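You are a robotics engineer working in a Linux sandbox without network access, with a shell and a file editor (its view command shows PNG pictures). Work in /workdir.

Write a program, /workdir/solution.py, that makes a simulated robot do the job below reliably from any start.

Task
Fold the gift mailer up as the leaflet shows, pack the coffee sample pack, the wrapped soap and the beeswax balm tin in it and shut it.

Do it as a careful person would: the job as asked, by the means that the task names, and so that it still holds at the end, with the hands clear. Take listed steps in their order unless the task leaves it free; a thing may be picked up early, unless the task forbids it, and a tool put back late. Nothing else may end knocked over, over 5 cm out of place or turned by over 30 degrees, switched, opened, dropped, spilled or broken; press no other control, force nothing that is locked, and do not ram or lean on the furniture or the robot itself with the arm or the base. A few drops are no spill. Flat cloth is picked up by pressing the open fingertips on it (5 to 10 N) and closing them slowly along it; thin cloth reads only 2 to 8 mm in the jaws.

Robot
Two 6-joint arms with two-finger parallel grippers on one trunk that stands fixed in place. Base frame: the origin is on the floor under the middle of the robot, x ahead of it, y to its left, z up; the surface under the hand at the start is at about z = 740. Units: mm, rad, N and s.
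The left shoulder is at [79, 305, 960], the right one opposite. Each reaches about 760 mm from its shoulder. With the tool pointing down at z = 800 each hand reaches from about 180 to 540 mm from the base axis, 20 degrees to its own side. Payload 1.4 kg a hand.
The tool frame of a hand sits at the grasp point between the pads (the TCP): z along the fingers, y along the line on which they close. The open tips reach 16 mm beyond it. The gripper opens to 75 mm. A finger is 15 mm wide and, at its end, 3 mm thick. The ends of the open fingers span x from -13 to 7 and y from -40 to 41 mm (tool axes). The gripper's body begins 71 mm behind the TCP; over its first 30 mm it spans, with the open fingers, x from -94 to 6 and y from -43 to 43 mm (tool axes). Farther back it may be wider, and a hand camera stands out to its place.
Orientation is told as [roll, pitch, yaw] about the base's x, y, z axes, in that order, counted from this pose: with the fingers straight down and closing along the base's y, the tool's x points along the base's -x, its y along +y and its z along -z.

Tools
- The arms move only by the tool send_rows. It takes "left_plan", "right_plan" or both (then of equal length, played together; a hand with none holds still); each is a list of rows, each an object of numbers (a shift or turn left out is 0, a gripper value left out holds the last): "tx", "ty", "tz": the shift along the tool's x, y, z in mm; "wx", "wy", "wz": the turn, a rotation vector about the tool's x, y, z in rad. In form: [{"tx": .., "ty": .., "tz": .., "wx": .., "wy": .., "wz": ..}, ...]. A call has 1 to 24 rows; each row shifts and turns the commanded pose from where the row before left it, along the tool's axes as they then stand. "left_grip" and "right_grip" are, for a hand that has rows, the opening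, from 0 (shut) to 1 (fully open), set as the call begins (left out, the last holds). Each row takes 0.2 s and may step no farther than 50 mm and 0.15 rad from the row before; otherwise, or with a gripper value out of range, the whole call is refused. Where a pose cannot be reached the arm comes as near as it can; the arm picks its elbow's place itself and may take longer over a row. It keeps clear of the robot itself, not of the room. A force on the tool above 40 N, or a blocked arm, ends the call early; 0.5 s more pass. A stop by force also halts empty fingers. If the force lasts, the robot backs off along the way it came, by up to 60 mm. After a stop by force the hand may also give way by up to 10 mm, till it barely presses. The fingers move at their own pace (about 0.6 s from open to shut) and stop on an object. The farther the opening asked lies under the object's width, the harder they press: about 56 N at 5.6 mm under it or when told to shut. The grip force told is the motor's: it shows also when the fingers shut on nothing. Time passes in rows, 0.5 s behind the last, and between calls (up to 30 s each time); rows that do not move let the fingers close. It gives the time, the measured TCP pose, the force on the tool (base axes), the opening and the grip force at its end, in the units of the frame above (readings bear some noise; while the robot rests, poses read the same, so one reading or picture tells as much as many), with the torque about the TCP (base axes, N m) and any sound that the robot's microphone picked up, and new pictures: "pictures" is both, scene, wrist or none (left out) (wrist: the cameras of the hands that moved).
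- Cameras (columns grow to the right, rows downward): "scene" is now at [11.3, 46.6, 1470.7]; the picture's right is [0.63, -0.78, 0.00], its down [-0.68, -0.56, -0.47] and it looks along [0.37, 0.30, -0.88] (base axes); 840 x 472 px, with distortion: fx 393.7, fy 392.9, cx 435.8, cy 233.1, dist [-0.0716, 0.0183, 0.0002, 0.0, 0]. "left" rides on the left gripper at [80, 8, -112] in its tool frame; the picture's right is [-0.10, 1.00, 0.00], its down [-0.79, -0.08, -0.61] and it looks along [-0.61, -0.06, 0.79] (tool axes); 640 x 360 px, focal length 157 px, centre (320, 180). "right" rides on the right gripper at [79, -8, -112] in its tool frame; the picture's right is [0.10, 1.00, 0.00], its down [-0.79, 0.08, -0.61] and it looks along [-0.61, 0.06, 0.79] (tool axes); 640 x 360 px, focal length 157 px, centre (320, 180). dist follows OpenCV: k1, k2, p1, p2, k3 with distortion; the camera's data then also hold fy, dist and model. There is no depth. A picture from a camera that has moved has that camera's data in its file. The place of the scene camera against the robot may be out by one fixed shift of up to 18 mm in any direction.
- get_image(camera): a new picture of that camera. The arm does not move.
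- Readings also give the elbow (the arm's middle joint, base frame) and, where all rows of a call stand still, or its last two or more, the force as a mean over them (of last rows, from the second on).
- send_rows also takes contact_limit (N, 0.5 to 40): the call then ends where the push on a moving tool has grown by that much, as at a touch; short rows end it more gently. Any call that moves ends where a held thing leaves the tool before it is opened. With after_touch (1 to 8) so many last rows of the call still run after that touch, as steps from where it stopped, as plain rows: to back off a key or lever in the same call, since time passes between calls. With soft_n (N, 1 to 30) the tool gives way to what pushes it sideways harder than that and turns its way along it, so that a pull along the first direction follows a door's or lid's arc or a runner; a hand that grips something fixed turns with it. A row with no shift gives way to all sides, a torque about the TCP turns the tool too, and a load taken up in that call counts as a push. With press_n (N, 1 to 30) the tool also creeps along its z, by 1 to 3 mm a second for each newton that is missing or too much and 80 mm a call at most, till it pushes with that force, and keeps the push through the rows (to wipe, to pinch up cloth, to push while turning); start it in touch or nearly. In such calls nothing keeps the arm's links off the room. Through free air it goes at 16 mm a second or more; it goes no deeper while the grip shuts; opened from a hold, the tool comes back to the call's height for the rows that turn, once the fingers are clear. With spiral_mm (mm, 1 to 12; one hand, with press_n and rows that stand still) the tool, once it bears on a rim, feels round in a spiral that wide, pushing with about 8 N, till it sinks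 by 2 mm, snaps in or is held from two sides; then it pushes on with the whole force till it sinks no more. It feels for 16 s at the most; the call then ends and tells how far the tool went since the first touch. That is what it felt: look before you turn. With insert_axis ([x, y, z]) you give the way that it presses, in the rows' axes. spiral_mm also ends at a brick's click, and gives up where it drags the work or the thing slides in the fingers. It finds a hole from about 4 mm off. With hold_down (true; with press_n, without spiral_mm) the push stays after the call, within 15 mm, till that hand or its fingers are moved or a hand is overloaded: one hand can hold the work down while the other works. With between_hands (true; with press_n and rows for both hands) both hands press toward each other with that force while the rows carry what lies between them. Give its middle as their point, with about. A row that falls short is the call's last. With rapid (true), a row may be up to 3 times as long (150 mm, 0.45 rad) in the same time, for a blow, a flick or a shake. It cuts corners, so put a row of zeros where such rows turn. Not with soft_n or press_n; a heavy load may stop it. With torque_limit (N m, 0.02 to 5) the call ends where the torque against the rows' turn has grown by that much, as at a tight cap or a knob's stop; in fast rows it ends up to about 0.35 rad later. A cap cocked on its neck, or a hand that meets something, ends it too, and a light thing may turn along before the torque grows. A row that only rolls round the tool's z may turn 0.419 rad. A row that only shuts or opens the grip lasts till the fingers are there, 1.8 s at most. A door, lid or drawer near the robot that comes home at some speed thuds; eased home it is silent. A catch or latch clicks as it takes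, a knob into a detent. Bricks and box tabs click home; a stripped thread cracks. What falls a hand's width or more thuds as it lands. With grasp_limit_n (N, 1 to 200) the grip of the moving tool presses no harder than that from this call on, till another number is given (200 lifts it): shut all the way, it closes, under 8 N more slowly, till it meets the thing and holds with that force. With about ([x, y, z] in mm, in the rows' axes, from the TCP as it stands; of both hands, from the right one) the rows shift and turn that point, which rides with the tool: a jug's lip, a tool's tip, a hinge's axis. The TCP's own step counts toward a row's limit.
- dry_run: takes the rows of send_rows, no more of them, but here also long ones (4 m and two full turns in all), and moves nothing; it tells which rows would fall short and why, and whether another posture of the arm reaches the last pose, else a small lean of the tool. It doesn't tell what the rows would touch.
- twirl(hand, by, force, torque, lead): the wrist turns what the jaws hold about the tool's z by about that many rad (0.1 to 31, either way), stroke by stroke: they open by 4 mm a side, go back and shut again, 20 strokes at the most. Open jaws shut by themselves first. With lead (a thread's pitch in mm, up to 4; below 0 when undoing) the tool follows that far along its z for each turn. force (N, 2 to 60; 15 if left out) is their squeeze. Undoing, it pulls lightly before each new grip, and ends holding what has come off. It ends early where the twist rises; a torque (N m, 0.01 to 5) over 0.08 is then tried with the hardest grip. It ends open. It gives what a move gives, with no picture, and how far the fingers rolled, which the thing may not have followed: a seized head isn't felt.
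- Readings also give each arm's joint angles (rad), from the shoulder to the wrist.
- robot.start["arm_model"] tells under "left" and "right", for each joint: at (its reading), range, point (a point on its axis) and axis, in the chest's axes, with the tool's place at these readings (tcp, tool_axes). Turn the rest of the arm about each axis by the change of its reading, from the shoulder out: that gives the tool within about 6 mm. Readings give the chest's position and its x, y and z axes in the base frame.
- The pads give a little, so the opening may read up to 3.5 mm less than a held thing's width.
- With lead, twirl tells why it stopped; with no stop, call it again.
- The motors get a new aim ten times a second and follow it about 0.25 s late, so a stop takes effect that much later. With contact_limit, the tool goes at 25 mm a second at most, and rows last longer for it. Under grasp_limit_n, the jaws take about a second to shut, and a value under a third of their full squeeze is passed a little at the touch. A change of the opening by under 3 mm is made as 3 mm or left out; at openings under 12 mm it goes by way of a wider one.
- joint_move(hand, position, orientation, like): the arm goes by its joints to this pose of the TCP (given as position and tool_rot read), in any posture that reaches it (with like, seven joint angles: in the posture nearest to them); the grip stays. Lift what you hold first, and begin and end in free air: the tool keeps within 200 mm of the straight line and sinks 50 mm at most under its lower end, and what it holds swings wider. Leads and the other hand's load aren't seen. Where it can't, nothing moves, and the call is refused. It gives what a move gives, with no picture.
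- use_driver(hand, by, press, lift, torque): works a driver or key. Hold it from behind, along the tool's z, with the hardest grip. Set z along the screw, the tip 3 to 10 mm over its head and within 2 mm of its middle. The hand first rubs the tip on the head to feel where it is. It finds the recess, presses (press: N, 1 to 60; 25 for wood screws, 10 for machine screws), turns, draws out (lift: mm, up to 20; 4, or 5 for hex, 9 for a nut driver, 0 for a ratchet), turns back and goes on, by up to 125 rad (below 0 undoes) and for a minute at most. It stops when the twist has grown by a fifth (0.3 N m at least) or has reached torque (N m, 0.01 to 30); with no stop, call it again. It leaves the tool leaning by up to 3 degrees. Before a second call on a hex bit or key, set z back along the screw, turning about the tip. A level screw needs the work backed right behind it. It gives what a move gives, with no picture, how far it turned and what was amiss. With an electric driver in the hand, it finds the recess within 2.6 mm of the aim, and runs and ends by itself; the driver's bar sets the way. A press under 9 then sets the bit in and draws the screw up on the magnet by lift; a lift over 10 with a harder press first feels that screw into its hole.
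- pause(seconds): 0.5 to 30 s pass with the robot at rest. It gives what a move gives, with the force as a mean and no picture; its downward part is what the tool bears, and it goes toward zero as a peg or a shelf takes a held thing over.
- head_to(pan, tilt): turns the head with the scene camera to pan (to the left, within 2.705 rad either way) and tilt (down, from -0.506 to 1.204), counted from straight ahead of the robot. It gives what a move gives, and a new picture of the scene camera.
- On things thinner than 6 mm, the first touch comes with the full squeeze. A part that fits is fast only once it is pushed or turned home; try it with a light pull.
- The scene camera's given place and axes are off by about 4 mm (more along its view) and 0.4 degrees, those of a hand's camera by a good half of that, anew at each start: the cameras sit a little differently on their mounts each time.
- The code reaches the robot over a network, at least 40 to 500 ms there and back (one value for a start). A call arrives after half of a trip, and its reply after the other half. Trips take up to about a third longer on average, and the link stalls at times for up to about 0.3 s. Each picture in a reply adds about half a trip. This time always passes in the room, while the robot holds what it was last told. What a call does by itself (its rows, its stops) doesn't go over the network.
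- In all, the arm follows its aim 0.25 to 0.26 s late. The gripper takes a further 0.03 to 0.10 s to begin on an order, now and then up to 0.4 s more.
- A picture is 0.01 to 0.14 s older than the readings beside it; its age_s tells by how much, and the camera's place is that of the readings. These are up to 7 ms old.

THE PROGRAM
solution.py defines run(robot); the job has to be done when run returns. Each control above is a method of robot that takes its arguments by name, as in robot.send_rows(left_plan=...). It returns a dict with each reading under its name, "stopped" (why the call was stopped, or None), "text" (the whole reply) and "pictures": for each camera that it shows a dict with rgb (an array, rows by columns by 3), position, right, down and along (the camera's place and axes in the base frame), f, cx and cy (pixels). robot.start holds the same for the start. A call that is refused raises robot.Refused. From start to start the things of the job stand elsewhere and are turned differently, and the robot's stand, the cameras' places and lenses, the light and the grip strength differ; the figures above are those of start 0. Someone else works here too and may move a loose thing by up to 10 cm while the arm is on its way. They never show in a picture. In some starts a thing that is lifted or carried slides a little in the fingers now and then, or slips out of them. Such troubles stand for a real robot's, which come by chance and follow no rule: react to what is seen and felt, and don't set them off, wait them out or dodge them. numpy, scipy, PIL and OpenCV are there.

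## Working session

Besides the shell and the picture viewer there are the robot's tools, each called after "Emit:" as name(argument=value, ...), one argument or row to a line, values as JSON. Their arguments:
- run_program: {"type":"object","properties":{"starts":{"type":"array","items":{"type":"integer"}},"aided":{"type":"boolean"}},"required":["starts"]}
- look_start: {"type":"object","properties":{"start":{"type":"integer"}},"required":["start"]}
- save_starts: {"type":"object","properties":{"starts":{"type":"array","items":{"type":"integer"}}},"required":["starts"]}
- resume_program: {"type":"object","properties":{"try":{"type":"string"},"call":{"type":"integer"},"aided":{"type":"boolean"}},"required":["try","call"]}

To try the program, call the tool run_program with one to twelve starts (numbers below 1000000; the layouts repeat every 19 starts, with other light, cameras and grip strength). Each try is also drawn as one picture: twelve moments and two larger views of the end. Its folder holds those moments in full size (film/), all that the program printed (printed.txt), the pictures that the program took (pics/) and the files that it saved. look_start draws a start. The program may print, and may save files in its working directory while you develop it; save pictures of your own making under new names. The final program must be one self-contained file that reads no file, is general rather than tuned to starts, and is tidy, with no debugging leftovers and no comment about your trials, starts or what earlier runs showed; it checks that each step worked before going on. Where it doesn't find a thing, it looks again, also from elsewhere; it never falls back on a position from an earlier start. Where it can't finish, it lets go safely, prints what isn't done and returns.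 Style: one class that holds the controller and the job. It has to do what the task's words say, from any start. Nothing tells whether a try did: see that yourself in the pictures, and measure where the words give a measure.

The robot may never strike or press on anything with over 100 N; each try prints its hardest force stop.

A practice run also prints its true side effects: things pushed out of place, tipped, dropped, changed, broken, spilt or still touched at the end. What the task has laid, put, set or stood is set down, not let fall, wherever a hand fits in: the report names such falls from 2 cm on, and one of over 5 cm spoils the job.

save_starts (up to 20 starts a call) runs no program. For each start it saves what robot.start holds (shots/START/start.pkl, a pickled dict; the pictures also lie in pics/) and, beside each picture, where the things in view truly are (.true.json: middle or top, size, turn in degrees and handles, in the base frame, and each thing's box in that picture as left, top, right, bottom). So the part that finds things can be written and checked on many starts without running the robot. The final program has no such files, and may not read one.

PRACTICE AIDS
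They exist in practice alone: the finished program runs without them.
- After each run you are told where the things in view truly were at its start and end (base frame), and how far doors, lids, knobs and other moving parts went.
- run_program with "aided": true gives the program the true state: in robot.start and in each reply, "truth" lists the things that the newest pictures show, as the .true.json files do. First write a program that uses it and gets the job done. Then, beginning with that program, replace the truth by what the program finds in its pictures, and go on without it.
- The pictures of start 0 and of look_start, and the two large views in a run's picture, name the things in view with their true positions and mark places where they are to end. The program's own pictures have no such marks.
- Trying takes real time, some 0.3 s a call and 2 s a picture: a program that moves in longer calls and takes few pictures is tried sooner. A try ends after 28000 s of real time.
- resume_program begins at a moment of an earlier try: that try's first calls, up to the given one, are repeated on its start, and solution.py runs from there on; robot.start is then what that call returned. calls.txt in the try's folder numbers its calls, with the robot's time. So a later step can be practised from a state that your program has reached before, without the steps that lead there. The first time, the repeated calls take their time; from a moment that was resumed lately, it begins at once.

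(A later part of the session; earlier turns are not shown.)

```bash
cd /workdir && cat src/f_place.py src/f_room.py src/y_job.py src/z_run.py
```

```text
    # ---- Bringing the mailer to where it can be worked on

    def footprint(self, angles=None):
        """Points of the mailer's edges as seen from above, as complex numbers in its own frame."""
        frames, rim = list((self.frames() if angles is None else panel_frames(angles)).values()), self.rim[::3]
        return np.array([level(frames[int(panel)][0][:, :2] @ (x, y) + frames[int(panel)][1]) for x, y, _, _, panel, _ in rim])

    def clearance(self, poses, points, things=('board', 'leaflet')):
        """How far these points of the mailer stay from the other things on the table, for each of its poses."""
        places = poses[..., :1] + 1j * poses[..., 1:2] + points * np.exp(1j * np.radians(poses[..., 2:]))
        cells = self.cells(places)
        cells = tuple(np.clip(np.round(part), 0, 300).astype(int) for part in (cells.real, cells.imag))
        return np.min([self.free[thing][cells] for thing in things], (0, -1))

    def station(self, stage):
        """The pose for a stage that is nearest to its best one while the mailer and the worksites round it are free."""
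        best, least, most, worksites, _ = STATIONS[stage]
        poses = np.stack(np.meshgrid(*np.linspace(least, most, 11).T), -1).reshape(-1, 3)
        room = self.clearance(poses, np.r_[self.footprint(), worksites])
        return poses[np.argmax(np.minimum(room, 16) - .15 * np.linalg.norm((poses - best) * (1, 1, 3), axis=1))]

    def route(self, goal):
        """Poses by way of which the mailer gets to the goal, with a detour where it would brush something."""
        start, points = self['box'], self.footprint()
        turn = (goal[2] - start[2] + 180) % 360 - 180
        middle = complex(points.real.max() + points.real.min(), points.imag.max() + points.imag.min()) / 2
        first, last = (complex(x, y) + middle * np.exp(1j * np.radians(yaw)) for x, y, yaw in (start, goal))
        shares = np.linspace(0, 1, 41)
        ticks = np.arange(-150, 151, 15)
        detours = (ticks[:, None] + 1j * ticks).reshape(-1, 1)
        options = []
        for delay in (0, .15):
            yaws = start[2] + turn * np.clip((shares - delay) / (1 - 2 * delay), 0, 1)
            places = first + (last - first) * shares + detours * np.minimum(np.minimum(shares, 1 - shares) / .15, 1)
            places -= middle * np.exp(1j * np.radians(yaws))
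            options.append(np.stack(np.broadcast_arrays(places.real, places.imag, yaws), -1))
        options = np.concatenate(options)
        room = self.clearance(options, points)
        cramped = (np.maximum(np.minimum(np.linspace(room[0, 0], room[0, -1], 41) - 3, 22) - room, 0) ** 2).mean(1)
        astray = (np.maximum(330 - options[..., 0], 0) + np.maximum(options[..., 1] - 290, 0)).mean(1)
        length = np.linalg.norm(np.diff(options[..., :2], axis=1), axis=2).sum(1)
        return options[np.argmin(cramped + .2 * astray + .03 * length)]

    def bring(self, stage):
        """Moves the mailer to its station for a stage, unless it is well enough placed."""
        _, least, most, worksites, _ = STATIONS[stage]
        goal = self.station(stage)
        for strokes in range(12):
            self.state[SLOT['box']][2] -= 360 * np.round((self['box'][2] - goal[2]) / 360)
            outside = np.abs(self['box'] - np.clip(self['box'], least, most)) * (1, 1, 3)
            room, best_room = self.clearance(np.array([self['box'], goal]), np.r_[self.footprint(), worksites])
            if outside.max() < 3 + strokes and room > min(best_room, 14) - 6 - strokes:
                return
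            self.attempt('move the mailer', self.carry if self['front wall'] > 60 else self.drag, self.route(goal))
            self.survey()
        raise Setback('the mailer does not get to where it is worked on')

    def along(self, poses, make):
        """What make() gives with the mailer at each of these poses."""
        here, results = self['box'], []
        try:
            for pose in poses:
                self.state[SLOT['box']] = pose
                results.append(make())
        finally:
            self.state[SLOT['box']] = here
        return results

    def polar(self, hand, point):
        """Distance and bearing, in the mailer's axes, of a point from an arm's foot."""
        offset = point - self.to_box(self.chain[hand]['points'][0])
        return np.hypot(*offset[:2]), np.degrees(np.arctan2(offset[1], offset[0]))

    def reaching(self, hand, point, aside):
        """Axes of a tool that leans back as far as its reach demands, its camera aside or towards the arm's foot."""
        distance, bearing = self.polar(hand, point)
        lean = np.clip((distance - 420) / 5, 5, 45 if aside else 30)
        camera = 180 if not aside else 90 if hand == 'left' else -90
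        return attitude(bearing + camera, -lean * cos(bearing), -lean * sin(bearing))

    def drag_points(self, poses):
        """Two flat spots of the blank, far apart, which the hands reach at all these poses. None where there are none."""
        flat = [index for index, (turn, _) in enumerate(self.frames().values()) if turn[2, 2] > .997]
        grid = np.array([(x, y) for x in range(-180, 181, 30) for y in range(-75, 230, 30)], float)
        around = grid[:, None] + [(-13, -13), (-13, 13), (13, -13), (13, 13), (0, 0)]
        options = {hand: [] for hand in HANDS}
        for point in np.c_[grid, np.full(len(grid), CARD)][np.isin(self.panel_at(around), flat).all(1)]:
            places = np.array(self.along(poses, lambda: self.to_world(point)))
            for hand, side in zip(HANDS, (1, -1)):
                if places[:, 0].min() < 275 or side * (places[:, 1].mean() - poses[:, 1].mean()) < -40:
                    continue
                reach = max(self.along(poses, lambda: self.polar(hand, point)[0]))
                commands, rooms = zip(*self.along(poses, lambda: self.command(
                    hand, point, self.reaching(hand, point, reach > 570), (0, 0, -6))))
                if min(rooms) > 7:
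                    worth = side * places[:, 1].mean() - .5 * max(reach - 520, 0) - .3 * abs(places[:, 0].mean() - 380)
                    options[hand].append((worth, point, reach > 570, commands))
        pairs = [(left, right) for left in options['left'] for right in options['right']
                 if 130 < np.linalg.norm(left[1] - right[1]) < 290]
        for pair in sorted(pairs, key=lambda pair: -pair[0][0] - pair[1][0]):
            if min(map(self.arm_gap, pair[0][3], pair[1][3])) > 30:
                return {hand: option[1:3] for hand, option in zip(HANDS, pair)}

    def drag(self, route):
        """Slides the flat blank along the first part of a route, with a fingertip of each hand pressed on it.
        The tips slip a little on the card, so they go somewhat farther than the blank has to."""
        route = route[0] + 1.25 * (route - route[0])
        run = np.cumsum(np.linalg.norm(np.diff(route, axis=0) * (.25, .25, 1), axis=1))
        for most in (75, 50, 25):
            poses = route[:2 + np.searchsorted(run, run[-1] / np.ceil(run[-1] / most) - .01)]
            spots = self.drag_points(poses[np.linspace(0, len(poses) - 1, 4).astype(int)])
            if spots:
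                break
        else:
            raise Setback('the hands do not both reach the blank')

        def way(hand, height=0., force=(0, 0, 0)):
            point, aside = spots[hand]
            return point + height * UP, self.reaching(hand, point, aside), force

        self.play({hand: [self.solve(hand, *way(hand, height)) for height in (170, 90)] for hand in HANDS},
                  grips={hand: 0 for hand in HANDS})
        self.look(*HANDS)
        poses = poses + np.linspace(self['box'] - poses[0], (0, 0, 0), len(poses))
        poses = poses[np.linspace(0, len(poses) - 1, 10).round().astype(int)]
        self.play({hand: [self.solve(hand, *way(hand, 8))] for hand in HANDS}, step=25)
        self.play({hand: [self.solve(hand, *way(hand, 0, -push * UP)) for push in (3, 9)] for hand in HANDS}, step=8)
        paths = {}
        for hand in HANDS:
            headings = iter(unit(np.gradient(self.along(poses, lambda: self.to_world(spots[hand][0])), axis=0)))
            paths[hand] = self.along(poses, lambda: self.solve(
                hand, *way(hand, 0, 4.6 * next(headings) @ self.heading() - 9 * UP)))
        self.state[SLOT['box']] = poses[0] + .8 * (poses[-1] - poses[0])
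        with contextlib.suppress(Setback):
            self.play(paths, step=12)
        self.play({hand: [self.solve(hand, self.tip(hand) + height * UP, self.tool(hand)) for height in (3, 70)]
                   for hand in HANDS}, step=20)

    def carry(self, route):
        """Takes the mailer by its front wall and slides it along a route."""
        def way(height=0.):
            angle = self['front wall']
            return arc(-35, -1, angle, 26) + height * UP, turned(X, 90 - angle) @ attitude(180, -18)

        self.park({'right': PARKED['right']})
        self.move('left', way(190), way(90), grip=40)
        self.look('left')
        self.move('left', way(45))
        self.steer('left', *way(), within=3)
        self.grip('left', 0, 25)
        self.wait(.8)
        if not 1 < self.reading['left_opening'] < 6:
            raise Setback('the front wall is not in the fingers')
        poses = route[::3].tolist() + [route[-1]]
        self.play({'left': self.along(poses, lambda: self.solve('left', *way(3)))}, step=25)
        self.state[SLOT['box']] = route[-1]
        self.move('left', way())
        self.grip('left', 40)
        self.move('left', way(60), way(190))

    # ---- Making room

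    def shove(self, face, shift, height=0.):
        """Pushes a loose thing by the shift with both open fingertips, set against the middle of its face."""
        point = self.to_box(solid(face)) * (1, 1, 0) + height * UP
        shift = solid(shift) @ self.heading()
        start, end, push = point - 28 * unit(shift), point + shift - 7 * unit(shift), 2.5 * unit(shift)
        options = []
        for hand, lean, turn in itertools.product(HANDS, (-12, 0, 12, 24, 34), (0, 180)):
            tool = leaning(np.angle(level(shift), True) + turn, lean)
            room = min(self.command(hand, place, tool)[1] for place in (start + 90 * UP, start, end, end + 90 * UP))
            options.append((min(room, 20) - abs(lean - 12) / 4 + turn / 45, hand, tool))
        _, hand, tool = max(options, key=lambda option: option[0])
        self.park(WATCHING)
        self.look(*HANDS)
        self.park(PARKED)
        self.move(hand, (start + 180 * UP, tool), (start + 60 * UP, tool), grip=72, grasp_limit_n=200)
        self.steer(hand, start + 15 * UP, tool, step=20, within=3)
        self.move(hand, (start, tool), (start, tool, -4 * UP), step=8)
        start[2] = end[2] = self.tip(hand)[2] + 1.5
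        self.follow(hand, lambda share: (start + share * (end - start), tool, push - 1.5 * UP), [(0,), (1,)], boost=5)
        point = self.tip(hand) - 10 * unit(shift)
        self.move(hand, (point + 3 * UP, tool), (point + 50 * UP, tool), step=15)
        self.move(hand, (point + 180 * UP, tool))

    def shove_board(self, shift):
        """Pushes the board along its length (a real shift) or across it (an imaginary one), and finds it again."""
        middle, axis = self.board
        self.shove(middle - axis * shift / abs(shift) * BOARD[bool(shift.imag)] / 2, axis * shift)
        self.board = middle + axis * shift, axis
        self.find_board()
        self.displaced += self.board[0] - middle

    def find_board(self):
        """Fits the board's outline to a scene picture, near where it should lie, and maps the table anew."""
        self.park(PARKED)
        shot = self.shoot('scene')
        middle, axis = self.board
        ridges = self.ridges(self.corrected(shot), solid(middle, TABLE + BOARD[2]), 100)
        rim, along = board_rim()
        _, shift, axis = max(((*overlay(ridges, rim * turn, along * turn, np.abs(along)), turn)
                              for turn in axis * np.exp(1j * np.radians(np.arange(-30, 31, 2)))), key=lambda fit: fit[0])
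        self.board = middle + shift, axis
        self.map_table(shot)

    def suits(self, shift, margin):
        """Whether the board, shifted so, leaves every station free by the margin and has the goods in easy reach."""
        offset = solid(shift)
        for best, _, most, worksites, angles in STATIONS.values():
            poses = np.array([(best[0] - 2 * nearer, most[1] - margin, best[2]) for nearer in (0, margin)]) - offset
            if self.clearance(poses, np.r_[self.footprint(angles), worksites], ['board']).min() < 10:
                return False
        return all(self.grasps(name, 'right', place + offset, 2 + margin / 3) for name, (place, _) in self.goods.items())

    def make_room(self):
        """Pushes the board with the goods aside, by no more than is needed, if it is in the way or too far off."""
        middle, axis = self.board
        rim, blank = middle + axis * board_rim()[0], self.footprint()
        ticks = np.arange(-220, 221, 20)
        shifts = sorted((ticks[:, None] + 1j * ticks).ravel(), key=lambda shift: abs(shift.real) + abs(shift.imag))
        for shift in [] if self.suits(0j, 15 * bool(self.displaced)) else shifts[1:]:
            offsets = solid(axis * np.r_[np.linspace(0, 1j * shift.imag, 5), np.linspace(1j * shift.imag, shift, 8)])
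            rooms = self.clearance(self['box'] - offsets, blank, ['board']), self.clearance(offsets, rim, ['leaflet', 'clutter'])
            if ((rim + axis * shift).real.min() > 200 and all(room.min() >= min(room[0] - 5, 15) for room in rooms)
                    and self.suits(axis * shift, 30)):
                self.find_board()
                self.shove_board(1j * shift.imag or shift)
                if not self.find_goods(self.shoot('scene')):
                    raise Setback('the goods are not all to be seen')
                return
        self.roomy = True

    def put_board_back(self):
        """Pushes the board back to where it lay, after the shut mailer if that is in its way."""
        self.find_board()
        offsets, left = solid(np.linspace(0, self.displaced, 8)), -self.heading()[:, 0]
        for aside in range(0, 300, 20):
            if self.clearance(self['box'] + aside * left + offsets, self.footprint(), ['board']).min() > 5:
                break
        shift = -self.displaced / self.board[1]
        if aside:
            self.shove(level(self.to_world((90, 0, 0))), (aside + 25) * level(left), 12)
        else:
            self.shove_board(shift.real + 0j if abs(shift.real) > 14 else 1j * shift.imag)

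    # ---- The job

    def get_ready(self):
        """Finds the blank, the goods and what is in the way, from another angle if need be."""
        self.park(PARKED)
        start = self.state.copy(), self.covariance.copy()
        for pan in PANS:
            self.turn_head(pan)
            shot = self.shoot('scene')
            self.state, self.covariance = start[0].copy(), start[1].copy()
            self.expect('box', (380, 180, 0), 1)
            if self.search_mailer(shot, np.arange(-180, 180, 4), 300) > .7:
                self.balance(shot)
                if self.find_goods(shot):
                    row = np.array([level(place) for place, _ in self.goods.values()])
                    first, last = row[list(np.unravel_index(np.abs(row - row[:, None]).argmax(), (3, 3)))]
                    self.board = (first + last) / 2, (last - first) / abs(last - first)
                    return self.map_table(shot)
        raise Setback('the mailer and the goods are not all to be seen')

    def withdraw(self):
        """Lets go of whatever the hands touch and takes them up and away."""
        for hand in HANDS:
            tip, tool, opening = self.tip(hand), self.tool(hand), self.reading[hand + '_opening']
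            out = tip - 70 * tool[:, 2] + 10 * UP
            with contextlib.suppress(*self.troubles):
                self.play({hand: [self.joints(hand)]}, step=15)
                if self.reading[hand + '_grip_force'] > 3 and opening > 1:
                    self.grip(hand, min(opening + 16, 75))
                for point in (out, vec(*out[:2], max(out[2], 190))) * bool(tip[2] < 220):
                    self.move(hand, (point, tool), step=25)

    def attempt(self, what, action, *values):
        try:
            action(*values)
        except self.troubles as setback:
            print(f'Could not {what} this time: {setback}.')
            self.withdraw()

    def steps(self):
        """The steps in their order: what each is called, whether it is done, its stage, what does it, and the
        creases that it changes."""
        def step(what, done, stage, action, *values, creases=()):
            return what, done, stage, functools.partial(action, *values), creases

        walls = ['front wall', 'back wall']
        raised = min(self[wall] for wall in walls) > 68 or self['right front ear'] > 30
        yield step('make room', self.roomy, None, self.make_room)
        yield step('prise up the front wall', self['front wall'] > 11, 'walls', self.prise, 'front wall', -30,
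                   creases=['front wall'])
        yield step('prise up the tuck flap', self['tuck flap'] > 13 or self['back wall'] > 20, 'walls', self.prise,
                   'tuck flap', -20, creases=['tuck flap'])
        yield step('raise the walls', raised, 'walls', self.raise_walls, creases=walls + ['lid'])
        for side, name in (1, 'right'), (-1, 'left'):
            ears = [f'{name} front ear', f'{name} back ear']
            done = min(self[ear] for ear in ears) > SET or self[f'{name} outer wall'] > 30
            yield step(f'fold in the {name} ears', done, 'sides', self.fold_ears, side, creases=ears)
        for side, name in (-1, 'left'), (1, 'right'):
            yield step(f'roll the {name} side wall', name in self.locked, 'sides', self.roll_side, side,
                       creases=[f'{name} {crease}' for crease in LOCKED])
        for name in GOODS:
            yield step(f'pack the {name}', name in self.packed, 'packing', self.pack, name)
        shut = self['lid'] > 86
        yield step('fold in the right wing', shut or self['right lid wing'] > 82, 'packing', self.fold_wing, 1,
                   creases=['right lid wing'])
        yield step('crease the tuck flap', shut or self['tuck flap'] > 60, 'packing', self.crease_tuck,
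                   creases=['tuck flap'])
        yield step('fold in the left wing', shut or self['left lid wing'] > 82, 'packing', self.fold_wing, -1,
                   creases=['left lid wing'])
        yield step('shut the lid', shut, 'packing', self.shut, creases=['lid', 'tuck flap'])
        yield step('put the board back', abs(self.displaced) < 20, None, self.put_board_back)

    def advance(self):
        """Works at the first step that is not done, and looks at what came of it. Tells whether there was one."""
        what, _, stage, action, creases = next((step for step in self.steps() if not step[1]), [None] * 5)
        if what:
            self.tries[what] += 1
            if self.tries[what] > 6:
                raise Setback(f'six tries to {what} have failed')
            if stage:
                self.bring(stage)
            self.attempt(what, action)
            self.survey(creases)
        return bool(what)

    def work(self):
        try:
            self.get_ready()
            while self.advance():
                pass
        except self.troubles as setback:
            print(f'Giving up: {setback}.')
            self.withdraw()
            print('Not done:', ', '.join(what for what, done, *_ in self.steps() if not done) + '.')
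        else:
            print('The mailer is folded, packed and shut.')


def run(robot):
    MailerJob(robot).work()
```

```bash
cd /workdir && cat src/g_fold.py
```

```text
    # ---- Folding the tray

    def hold(self, hand, point, tool, force=(0, 0, -16)):
        """Presses a fingertip on the mailer to keep it in place."""
        self.move(hand, (point + (0, -70, 170), tool), (point + 90 * UP, tool), grip=0)
        self.look(hand)
        self.move(hand, (point + 18 * UP, tool))
        self.move(hand, (point + 2 * UP, tool), (point, tool, -4 * UP), (point, tool, force), step=8)

    def unhold(self, hand, point, tool):
        self.move(hand, (point, tool, -4 * UP), (point + 5 * UP, tool), (point + 90 * UP, tool),
                  (point + (0, -70, 170), tool), step=25)

    def prise(self, crease, x):
        """Lifts a flap off the table: one fingertip presses on its crease, the other grips its edge and rocks it up."""
        (_, y), (end, _) = PANELS[crease][1:3]
        width = max(end * (v - y) for _, v in PANELS[crease][3])
        edge, outward, pad = vec(x, y + end * width, 0), end * Y, end * (width + 8) / 2

        def tool(lean):
            return attitude(180, 0, -end * lean)

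        self.move('left', (edge + 8 * outward + 90 * UP, tool(-8)), pad=pad, grip=width + 8, grasp_limit_n=200)
        self.look('left')
        self.steer('left', edge + 8 * outward + 8 * UP, tool(-8), pad=pad, step=25)
        self.move('left', (edge + 8 * outward, tool(-8)), (edge + 8 * outward, tool(-8), -6 * UP), pad=pad, step=8)
        edge[2] = self.tip('left', pad)[2]
        self.steer('left', edge - 2 * outward, tool(-8), -2 * outward - 4 * UP, pad=pad, step=6, within=2.5, most=2, tries=2)
        print('slid', self.tip('left', pad), self.tip('left', -pad))
        point = self.tip('left', pad) - 1.5 * pad * tool(-3)[:, 1]
        self.move('left', (point, tool(-3), -5 * UP), (point, tool(-3), -15 * UP), pad=-pad / 2, step=8)
        print('tips', self.tip('left', pad), self.tip('left', -pad))
        self.grip('left', width - 6, 18)
        self.wait(.6)
        print('edge', width, self.reading['left_opening'], self.reading['left_grip_force'])
        if self.reading['left_grip_force'] < 5:
            raise Setback(f'the edge of the {crease} is not in the fingers')
        pad = -end * self.reading['left_opening'] / 2
        point = vec(*self.tip('left', pad)[:2], CARD)
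        self.expect(crease, 21, 8)
        self.move('left', *[(point, tool(lean), -18 * UP) for lean in np.linspace(0, 48, 15)], pad=pad)
        self.wait(4)
        self.move('left', (point + UP, tool(48)), pad=pad, grip=72, grasp_limit_n=200)
        self.move('left', (point + 30 * UP, tool(48)), (point + 90 * UP, tool(0)), pad=pad)
        self.look('left', shift=5)

    def raise_walls(self):
        """The right hand folds the front wall over and keeps it down while the left hand does so with the back wall."""
        def way(end, angle, radius, lean, push=0., height=0.):
            return (arc(28, end, angle, radius) + height * UP, attitude(180, 0, end * lean),
                    push * vec(0, -end * sin(max(angle, 40)), cos(max(angle, 40))))

        def front(*values):
            return [way(-1, *value) for value in values]

        def back(*values):
            return [way(1, *value) for value in values]

        holder = vec(-15, 10, CARD), attitude(180, -5, 35)
        self.hold('left', *holder)
        self.move('right', *front((3, 75, 45, 0, 70)), grip=0)
        self.look('right')
        self.steer('right', *way(-1, 3, 75, 45), step=25, within=2)
        self.steer('right', *way(-1, 6, 41, 48), step=15, within=3, most=1.5, tries=2)
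        point, tool, _ = way(-1, 139, 41, 58)
        if self.follow('right', functools.partial(way, -1),
                       [(6, 41, 48, .7), (30, 39, 56, 2.5), (60, 40, 68, 3.3), (105, 42, 70, 4), (132, 42, 58, 4.6)]):
            self.move('right', (point, tool, (0, 3, -6)), (point, tool, (0, 4, -11)), step=10)
        if self.tip('right')[1] < -40 or self.tip('right')[2] < 6:
            raise Setback('the front wall does not fold over')
        self.expect('front wall', 140, 4)
        self.unhold('left', *holder)
        for ear in ('left front ear', 'right front ear'):
            self.expect(ear, -8, 5)
        self.move('left', *back((1, 218, 42, 0, 70)), grip=0)
        self.look('left', shift=4)
        self.steer('left', *way(1, 1, 218, 45), step=25, within=2)
        self.move('left', *back((1.5, 189, 45), (10, 185, 45), (30, 178, 45, .5), (50, 172, 45, .7), (70, 166, 45, 1)),
                  step=25)
        self.wait(2)
        self.move('left', *back((50, 172, 45, .5), (30, 178, 50), (3, 170, 60)), step=25)
        self.move('left', *back((4, 100, 60), (7, 42, 60, .5)), step=20)
        self.move('left', *back((25, 42, 60, 1.5), (40, 42, 60, 2.5)), step=15)
        if not self.follow('left', functools.partial(way, 1),
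                           [(40, 42, 60, 2.5), (60, 42, 64, 3), (100, 42, 64, 4), (132, 42, 48, 5)]):
            raise Setback('the back wall does not fold over')
        self.move('left', *back((140, 42, 42, 8)), step=15)
        self.wait(8)
        self.move('left', *back((125, 42, 45, 3), (100, 42, 45, 1), (70, 42, 45), (55, 60, 45), (45, 120, 45)), step=25)
        self.move('right', *front((135, 42, 56, 4), (110, 43, 50, 1.5), (65, 43, 45), (65, 110, 45)), step=25)
        for crease, angle in (('front wall', 82), ('back wall', 78), ('left front ear', 0), ('right front ear', 0)):
            self.expect(crease, angle, 5)
        for crease in ('lid', 'tuck flap'):
            self.doubt(crease, 3)

    def fold_ears(self, side):
        """Sweeps the two ears of a side inwards, low down, so that their walls keep their set."""
        hand, other = hands(side)
        holder = vec(-30 * side, -3, CARD), facing(-side, 12, 27)

        def way(angle, gap, outward, forward, push=0., radius=33., height=0.):
            point, inward = self.on_panel(ear, side * (85 + radius), end * 65, gap, {wall: self[wall], ear: angle})
            return vec(*point[:2], max(point[2], 14) + height), facing(side, outward, forward), push * inward

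        def sweep(leans):
            self.doubt(wall, 3)
            self.look(hand)
            self.steer(hand, *way(0, 24, *leans[0], 0, 26), step=30, within=3, tries=2)
            self.look(hand)
            self.expect(ear, 88, 8)
            knots = (0, 20, 0, 25), (3, 10, .3, 25), (30, 7, .9, 27), (90, 4, 1.1, 32), (120, 4, 1.2, 33), (151, 5, 1.2, 33)
            print('ear', self.follow(hand, way, [(*knot[:2], *lean, *knot[2:]) for knot, lean in zip(knots, leans)], boost=1.5), self.tip(hand))
            self.wait(5)
            self.move(hand, way(120, 5, *leans[4], .8), way(90, 6, *leans[3]), way(60, 14, *leans[2]), step=25)

        self.hold(other, *holder)
        end, wall, ear = -1, 'front wall', f'{hand} front ear'
        if self[ear] < SET:
            self.move(hand, way(0, 60, 30, 7, height=170), way(0, 30, 48, 7, height=80), grip=0)
            sweep(((48, 8), (48, 8), (48, 12), (42, 15), (42, 14), (44, 12)))
            self.move(hand, way(40, 12, 45, 15, 0, 60), step=25)
        else:
            self.move(hand, way(0, 0, 30, 7, 0, 90, 170), way(0, 0, 48, 7, 0, 85, 60), grip=0)
        end, wall, ear = 1, 'back wall', f'{hand} back ear'
        if self[ear] < SET:
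            self.move(hand, way(0, -10, 48, 8, 0, 75, 5), way(0, 26, 48, 5, 0, 70), step=30)
            sweep(((48, 5), (48, 5), (48, 12), (42, 30), (40, 34), (40, 36)))
        self.move(hand, way(40, 14, 45, 20, 0, 60), way(40, 14, 45, 20, 0, 80, 80), way(40, 14, 30, 20, 0, 130, 165), step=25)
        self.unhold(other, *holder)

    def lid_grip(self, side, angle, tilt=None, back=0.):
        """Where the hand that is free pinches the lid, standing at that angle, while this side is worked on."""
        height, lean = (110, 55) if side > 0 else (92, 64)
        tool = turned(X, (tilt or angle) - 90) @ attitude(0, -side * lean)
        return arc(-60 * side, 1, angle, height) - back * tool[:, 2], tool

    def take_lid(self, side):
        """Pinches the lid, stands it upright and presses the mailer down by it. Tells the pose that holds it so."""
        hand = hands(side)[1]
        self.move(hand, self.lid_grip(side, 80, 97, 110), grip=60, grasp_limit_n=200)
        self.look(hand)
        angle = self['back wall'] + self['lid'] / 2
        self.move(hand, self.lid_grip(side, angle, 97, 100), self.lid_grip(side, angle + 3, 92, 50), step=30)
        self.steer(hand, *self.lid_grip(side, angle + 5, 90), step=20)
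        self.move(hand, self.lid_grip(side, 90), grip=0, step=8)
        self.wait(.5)
        if not 1 < self.reading[hand + '_opening'] < 6:
            raise Setback('the lid is not in the fingers')
        self.expect('back wall', 89, 3)
        self.expect('lid', 3, 3)
        holder = *self.lid_grip(side, 92), -6 * UP
        self.steer(hand, *holder, step=8, within=3)
        return holder

    def drop_lid(self, side):
        hand = hands(side)[1]
        self.move(hand, self.lid_grip(side, 92))
        self.grip(hand, 60)
        self.move(hand, self.lid_grip(side, 90, 96, 100))
        self.expect('back wall', 85, 6)
        self.doubt('lid', 4)

    def square_front_wall(self, side):
        """Pushes the front wall upright, or its ears would stand too high for a side wall to close over them."""
        hand, tool = hands(side)[0], facing(side, 20, 20)

        def way(angle, gap, push=0., height=0.):
            return arc(30 * side, -1, angle, 38) + (0, -gap, height), tool, push * Y

        start = self['front wall']
        self.move(hand, way(start, 45, 0, 140), way(start, 20, 0, 45), grip=0)
        self.look(hand, shift=5)
        self.steer(hand, *way(start, 16), step=20, within=3)
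        self.steer(hand, *way(95, 7, 1.8), step=8, most=1, tries=2)
        print('square', self.tip(hand))
        self.wait(5)
        self.move(hand, way(start, 14), way(start, 25, 0, 70), step=20)
        self.expect('front wall', 85, 4)

    def roll_side(self, side):
        """Rolls a side flap over the ears and locks it, going on from how it stands, while the other hand holds the lid."""
        hand, clicks = hands(side)[0], self.clicks
        wall, curl = self[f'{hand} outer wall'], self[f'{hand} wall top'] + self[f'{hand} inner wall']

        def way(wall, curl, radius, outward, forward, push, pull=0.):
            outer, top, inner, normal = (vec(side * cos(a), 0, sin(a))
                                         for a in (wall, wall + .7 * curl, wall + curl, wall + curl + 90))
            return (vec(side * 88.2, -16, CARD / 2) + 53.2 * outer + 6.7 * top + radius * inner - 2 * normal,
                    facing(side, outward, forward), push * normal + pull * inner)

        holder = self.take_lid(side)
        if self['front wall'] < 84:
            self.square_front_wall(side)
        if curl < 70:
            self.get_under(side, holder)
            self.move(hand, way(20, 10, 36, 45, 15, .7), way(50, 16, 38, 42, 18, 1), way(75, 20, 38, 35, 28, 1.2),
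                      way(90, 30, 36, 32, 34, 1.8), pad=3 * side, step=15)
            self.move(hand, way(90, 55, 35, 28, 38, 2.5), pad=28 * side, grip=50, step=10)
            self.move(hand, way(90, 75, 35, 26, 40, 2.8), way(90, 92, 35, 22, 40, 2.8, .5), pad=28 * side, step=10)
        elif wall < 82 or curl < 160:
            point, tool, _ = way(wall - 6, 80, 30, 22 + .7 * (90 - wall), 30, 0)
            self.move(hand, (point + (side * 50, -40, 100), tool), (point + (side * 20, -10, 40), tool), pad=28 * side, grip=50)
            self.look(hand, shift=5)
            self.steer(hand, point, tool, pad=28 * side, step=15, within=3)
            self.move(hand, way((wall + 90) / 2, 85, 33, 22 + .35 * (90 - wall), 36, .3, 1), way(90, 92, 35, 22, 40, 1.5, 1.5),
                      pad=28 * side, step=10)
        else:
            self.move(hand, (vec(side * 130, -80, 180), facing(side, 10, 30)), (vec(side * 90, -35, 85), facing(side, 0, 38)),
                      grip=26)
            self.look(hand, shift=5)
            self.steer(hand, vec(side * 85.5, -16, 62), facing(side, 0, 38), step=15)
        if wall < 82 or curl < 160:
            for opening, x, y, z, outward, push in ((46, 94, -4, 38, 10, 2.5), (39, 92, 2, 28, 3, 2), (28, 91, 6, 22, 0, 1.2)):
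                self.steer(hand, vec(side * x, y, z), facing(side, outward, 38), vec(-side, 0, -push),
                           pad=-side * opening / 2, grip=opening, step=8, within=4, most=2, tries=2)
        self.lock(side, clicks)
        self.drop_lid(side)

    def get_under(self, side, holder):
        """Lifts the mailer by its lid, slips a finger under a side flap and sets the mailer down again."""
        (hand, other), (spot, grasp, load) = hands(side), holder

        def way(x, z, outward):
            return vec(side * x, 0, z), facing(side, outward, 15)

        self.move(hand, way(235, 170, 30), way(232, 70, 40), pad=3 * side, grip=0, grasp_limit_n=200)
        self.look(hand, shift=5)
        self.steer(hand, *way(222, 8, 50), pad=3 * side, step=25)
        self.steer(other, spot + 32 * UP, grasp, step=10, within=3)
        self.move(hand, way(186, 8, 50), way(186, 25, 48), pad=3 * side, step=15)
        self.move(other, (spot, grasp), (spot, grasp, load / 2), holder, step=10)
        self.expect(f'{hand} outer wall', 11, 6)
        self.look(hand, shift=4)

    def lock(self, side, clicks):
        """Forks the double wall lightly and strokes it down till its tab clicks home."""
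        hand = hands(side)[0]
        point, tool = vec(side * 85.5, 8, 24), facing(side, 0, 38)
        for opening in (9.2, 8.9, 8.6, 9.):
            self.steer(hand, point, tool, -.7 * UP, step=8, within=3)
            self.grip(hand, opening)
            self.move(hand, (point - 10 * UP, tool, (0, 3, -14)), step=8)
            self.wait(1.5)
            print('lock', self.tip(hand), self.reading[hand + '_opening'], self.reading[hand + '_grip_force'])
            self.move(hand, (self.tip(hand), tool), step=12)
            if self.clicks > clicks:
                self.locked.add(hand)
                for crease, angle in LOCKED.items():
                    self.expect(f'{hand} {crease}', angle, 2)
                break
            if self.reading[hand + '_grip_force'] < 1.5 and abs(self.tip(hand)[0]) > 91:
                break
            self.grip(hand, 14)
        self.grip(hand, 24)
        self.move(hand, (self.tip(hand) - 110 * tool[:, 2], tool), (vec(side * 150, -60, 200), facing(side, 10, 30)), step=25)
        self.doubt('front wall', 4)
```

```bash
cd /workdir && cat src/h_pack.py src/i_shut.py
```

```text
    # ---- Packing

    def ground(self, place):
        """Height of what one of the goods lies on at this place."""
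        x, y, _ = np.abs(self.to_box(place))
        on_board = (level(place) - self.board[0]) / self.board[1]
        if x < 80 and y < 48:
            return CARD
        return BOARD[2] * (abs(on_board.real) < BOARD[0] / 2 and abs(on_board.imag) < BOARD[1] / 2)

    def locate(self, name, shot, radius):
        """Looks for one of the goods within this distance of where it was. Tells whether it showed."""
        score, place, bearing = self.spot(name, shot, self.goods[name][0], radius, 2.)
        if score > .55:
            place = onto(self.corrected(shot), place, self.to_world(UP * (self.ground(place) + THICK))[2])
            score, *self.goods[name] = self.spot(name, shot, place, 8, 1.)
        print('locate', name, shot['name'], round(score, 2), self.to_box(place), bearing - self['box'][2])
        return score > .55

    def is_packed(self, name):
        """Finds one of the goods anywhere on the table, and tells whether it lies well inside the mailer."""
        self.park(PARKED)
        shot = self.shoot('scene')
        if not (self.locate(name, shot, 30) or self.locate(name, shot, 130) or self.locate(name, shot, 400)):
            raise Setback(f'the {name} is not to be seen')
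        x, y, _ = self.to_box(self.goods[name][0])
        return abs(x) < 62 and abs(y - 4) < 30

    def grasps(self, name, hand, place, least):
        """Ways (worth, hand, lean, camera) to take one of the goods across its width, as it has to go into the mailer,
        that leave the arm at least so much room."""
        (length, width), bearing = GOODS[name][0], self.goods[name][1]
        point, options = self.to_box(place) - 12 * UP, []
        for lean in (36, 44, 28, 20, 12, 4):
            for camera in bearing - self['box'][2] + np.arange(0, 360, 15 if length == width else 180):
                room = min(self.command(hand, point + height * UP, leaning(camera, lean))[1] for height in (0, 75))
                if room > least:
                    options.append((min(room, 30) / 3 - abs(lean - 36), hand, lean, camera))
        return options

    def pack(self, name):
        """Picks one of the goods up and sets it down in its place in the mailer."""
        (length, width), _, slot = GOODS[name]
        if self.is_packed(name):
            return self.packed.add(name)
        for hand, least in ('right', 2), ('right', -30), ('left', 2):
            options = self.grasps(name, hand, self.goods[name][0], least)
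            if options:
                break
        else:
            raise Setback(f'the {name} is out of reach')
        _, hand, lean, camera = max(options)

        def above(height):
            place, bearing = self.goods[name]
            turn = camera + (length != width) * ((bearing - self['box'][2] - camera + 90) % 180 - 90)
            return self.to_box(place) + (height - THICK) * UP, leaning(turn, lean)

        def check_grip():
            if abs(self.reading[hand + '_opening'] - width) > 7:
                raise Setback(f'the {name} is not in the fingers')

        self.move(hand, above(190), grip=min(width + 24, 75), grasp_limit_n=200)
        self.move(hand, above(100), step=30)
        if not self.locate(name, self.shoot(hand), 36):
            raise Setback(f'the {name} is no longer where it was')
        self.move(hand, above(40), step=30)
        if self.spot(name, self.shoot(hand), self.goods[name][0], 8, 1.)[0] < .55:
            raise Setback(f'the {name} has been moved')
        self.steer(hand, *above(24), step=20)
        point, tool = above(7)
        self.steer(hand, point, tool, step=10)
        self.move(hand, (point - 8 * UP, tool), (point - 8 * UP, tool, -4 * UP), step=6)
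        point[2] = self.tip(hand)[2] + 3
        self.move(hand, (point + 3 * UP, tool))
        self.steer(hand, point, tool, within=1)
        self.grip(hand, 0, 25)
        self.wait(.6)
        print('grip', hand, lean, point, self.reading[hand + '_opening'], self.reading[hand + '_grip_force'])
        check_grip()
        self.move(hand, (point + 20 * UP, tool), step=10)
        check_grip()
        self.move(hand, (point + 75 * UP, tool), step=20)
        inward, forward = -slot[0] / 5, np.clip(lean, 32, 40)
        point = vec(*slot, CARD + 4 + (width * sin(abs(inward)) + length * sin(abs(forward - lean))) / 2)
        gate = [(vec(240, -45, 95), facing(1, 0, 40))] * bool(self.tip(hand)[0] > 90)
        self.move(hand, *gate, (point + (0, -30, 78), facing(1, inward, 46)), step=25)
        check_grip()
        self.look(hand, 'scene')
        self.steer(hand, point + (0, -6, 66), facing(1, inward, 46), step=15)
        check_grip()
        self.move(hand, (point + (0, -2, 28), facing(1, inward, 40)), step=15)
        self.steer(hand, point, facing(1, inward, forward), step=10, most=1.5)
        self.grip(hand, self.reading[hand + '_opening'] + 5)
        self.goods[name] = self.to_world((*slot, CARD + THICK)), self['box'][2] + 90
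        self.move(hand, (point + (0, -6, 28), facing(1, inward, forward)), (point + (0, -25, 70), facing(1, inward, 46)),
                  (point + (0, -80, 125), facing(1, inward, 46)), (vec(40, -70, 195), facing(1, 0, 30)), step=20)
        if self.is_packed(name):
            self.packed.add(name)

    # ---- Shutting

    def on_lid(self, panel, x, y, gap, lid, tuck=0.):
        return self.on_panel(panel, x, y, gap, {'back wall': 90, 'lid': lid, 'tuck flap': tuck})

    def astride(self, lid, tuck, tilt, opening, push=0., press=0., slack=0., up=0., x=0.):
        """The open fingers over the corner of lid and tuck flap: one pushes on the flap, one presses on the lid."""
        corner, into_lid = self.on_lid('lid', x, 196.8 + CARD / 2, 0, lid)
        into_flap = turned(X, tuck) @ into_lid
        radius = (opening - slack) * cos(lid - tilt) / sin(max(tuck, 90))
        return (corner + radius * np.cross(into_flap, X) + turned(X, tilt) @ vec(0, opening / 2, 2 + up),
                turned(X, tilt) @ attitude(0, 42), push * into_flap + press * into_lid)

    def take_tuck(self):
        """Pinches the creased tuck flap with the right hand and presses the mailer down by it."""
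        def way(lid, back=0.):
            tuck = self['tuck flap']
            tool = turned(X, lid + tuck) @ attitude(0, 48)
            return self.on_lid('tuck flap', 40, 196.8 + 24, -CARD / 2, lid, tuck)[0] - back * tool[:, 2], tool

        self.move('right', way(0, 100), grip=50, grasp_limit_n=200)
        self.look('right')
        self.steer('right', *way(self['lid'] + self['back wall'] - 90), step=20)
        self.grip('right', 0)
        self.wait(.5)
        if not 1 < self.reading['right_opening'] < 6:
            raise Setback('the tuck flap is not in the fingers')
        holder = *way(0), -6 * UP
        self.steer('right', *holder, step=8, within=3)
        self.expect('back wall', 89, 3)
        self.expect('lid', 1, 3)
        return holder

    def fold_wing(self, side):
        """Sweeps a wing of the lid in, far enough for it to spring back to square."""
        hand, other = hands(side)

        def way(angle, gap=4., push=None, back=0.):
            along, across = vec(side * cos(angle), -sin(angle), 0), vec(side * sin(angle), cos(angle), 0)
            tool = (turned(UP, -side * np.clip(angle - 110, 0, 40) / 2)
                    @ attitude(90 - 90 * side, side * (60 + .3 * np.clip(angle - 100, 0, 40))))
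            return (vec(side * 77.5, 48, 98) + 31 * along + gap * across - back * tool[:, 2], tool,
                    -(1.5 + angle / 90 if push is None else push) * across)

        holder = self.take_lid(side) if side > 0 else self.take_tuck()
        start = max(self[f'{hand} lid wing'] - 10, 0)
        self.move(hand, way(start, 20, 0, 80), grip=0)
        self.look(hand, shift=4)
        self.move(hand, way(start, 20, 0), step=30)
        self.steer(hand, *way(start, 14, 0))
        self.expect(f'{hand} lid wing', 88, 10)
        print('wing', self.follow(hand, way, [(start,), (150,)], holder))
        self.wait(4)
        self.move(hand, way(125, 4, 1.5), way(100, 4, .3), way(85, 8, 0), way(85, 20, 0), step=15)
        self.move(other, holder)
        self.move(hand, way(85, 20, 0, 70), step=30)
        if side > 0:
            self.drop_lid(side)
        else:
            self.move(other, holder[:2])
            self.grip(other, 40)
            self.move(other, (holder[0] - 90 * holder[1][:, 2], holder[1]))

    def crease_tuck(self):
        """Bends the tuck flap over, so that later it yields before the lid does."""
        def way(tuck, up=0., push=None):
            push = min(tuck / 10 - 1, 2.9 + tuck / 45) if push is None else push
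            return self.astride(2, tuck, 4, 36, push, 0, np.interp(tuck, (95, 105), (5, 2)), up, 25)

        holder = self.take_lid(1)
        start = max(self['tuck flap'] - 5, 20)
        point, tool, _ = way(start)
        self.move('right', (point + (90, 16, 9), tool), grip=36)
        self.look('right', shift=4)
        self.move('right', (point + (0, 16, 4), tool), step=25)
        self.steer('right', point + (0, 10, 4), tool)
        self.expect('tuck flap', 72, 10)
        print('tuck', self.follow('right', way, [(start,), (121,)], holder))
        self.wait(3)
        self.move('right', way(95, 0, 2.5), way(70, 0, .3), way(58, 8, 0), step=15)
        self.move('left', holder)
        point, tool, _ = way(58, 14)
        self.move('right', (point, tool), (point + (90, 0, 20), tool), step=30)
        self.drop_lid(1)

    def shut(self):
        """Swings the lid down and presses it home, more than once if a wing has caught on one of the goods."""
        def way(lid, tilt, press, gap=3.):
            point, into_lid = self.on_lid('lid', 0, 101.9 + 70, gap, lid)
            return point, turned(X, tilt) @ attitude(0, 42), press * into_lid

        spot, grasp, _ = holder = vec(-85, -5, 56), facing(-1, 30, 22), vec(2, 0, -14)
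        self.move('left', (spot + (-50, -30, 120), grasp), (spot + (-10, -10, 50), grasp), grip=0, step=30)
        self.look('left')
        self.steer('left', spot + 8 * UP, grasp, step=25)
        self.move('left', (spot, grasp, -3 * UP), holder, step=8)
        if self['lid'] < 62:
            self.swing_lid(holder)
            self.move('right', way(68, 30, 2.5), way(69, 15, 3), pad=-15.5, step=8)
        else:
            self.move('right', way(self['lid'], 10, 0, 110), way(self['lid'], 10, 0, 20), pad=-15.5, grip=31, step=30)
        for _ in range(3):
            home = self.follow('right', way, [(69, 15, 3), (78, 0, 5), (90, -8, 7)], holder, .5, -15.5, 6)
            print('down', home, self.tip('right', -15.5))
            if home:
                break
            self.move('right', way(75, 5, 0, 12), pad=-15.5, step=12)
        self.move('right', way(91, -8, 12), pad=-15.5, step=8)
        self.wait(8)
        self.move('right', way(90, -8, 0), way(90, -8, 0, 25), (vec(60, -20, 165), attitude(0, 42)), pad=-15.5, step=15)
        self.move('left', (spot, grasp), (spot + 20 * UP, grasp), (spot + (-50, -30, 120), grasp), step=15)
        self.expect('lid', 90, 5)
        self.expect('tuck flap', 88, 5)

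    def swing_lid(self, holder):
        """Keeps the tuck flap bent under while it swings the lid down, till the flap is behind the front wall."""
        def bent(lid, tuck, tilt, flap_moment, lid_moment):
            radius = 31 * cos(lid - tilt) / sin(tuck)
            lever = 95 - 31 * sin(lid - tilt) + radius * cos(tuck)
            push = flap_moment / radius
            return self.astride(lid, tuck, tilt, 31, push, max(lid_moment - push * (radius + 95 * cos(tuck)), 0) / lever)

        def over(tuck, push=0., up=0.):
            return self.astride(lid, tuck, 4 + lid / 2.2, 40, push, slack=8, up=up)

        lid = max(self['lid'] + self['back wall'] - 90, 0)
        point, tool, _ = over(self['tuck flap'], up=12)
        self.move('right', (point + (60, 0, 50), tool), grip=40)
        self.look('right', shift=3)
        start = self['tuck flap'] - 6
        self.steer('right', *over(self['tuck flap'], up=12))
        if not self.follow('right', over, [(start, 0), (max(start + 8, 80), 1), (max(start + 12, 95), 2.8), (111, 4.3)],
                           holder, .5):
            raise Setback('the tuck flap does not bend under')
        self.grip('right', 31)
        knots = np.array([(1, 112, 4, 150, 20), (15, 112, 8, 150, 60), (45, 112, 25, 150, 110), (67, 110, 40, 145, 145)])
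        self.expect('lid', 45, 20)
        if not self.follow('right', bent, knots[np.searchsorted(knots[1:, 0], lid):], holder, .5):
            raise Setback('the lid does not swing down')
```

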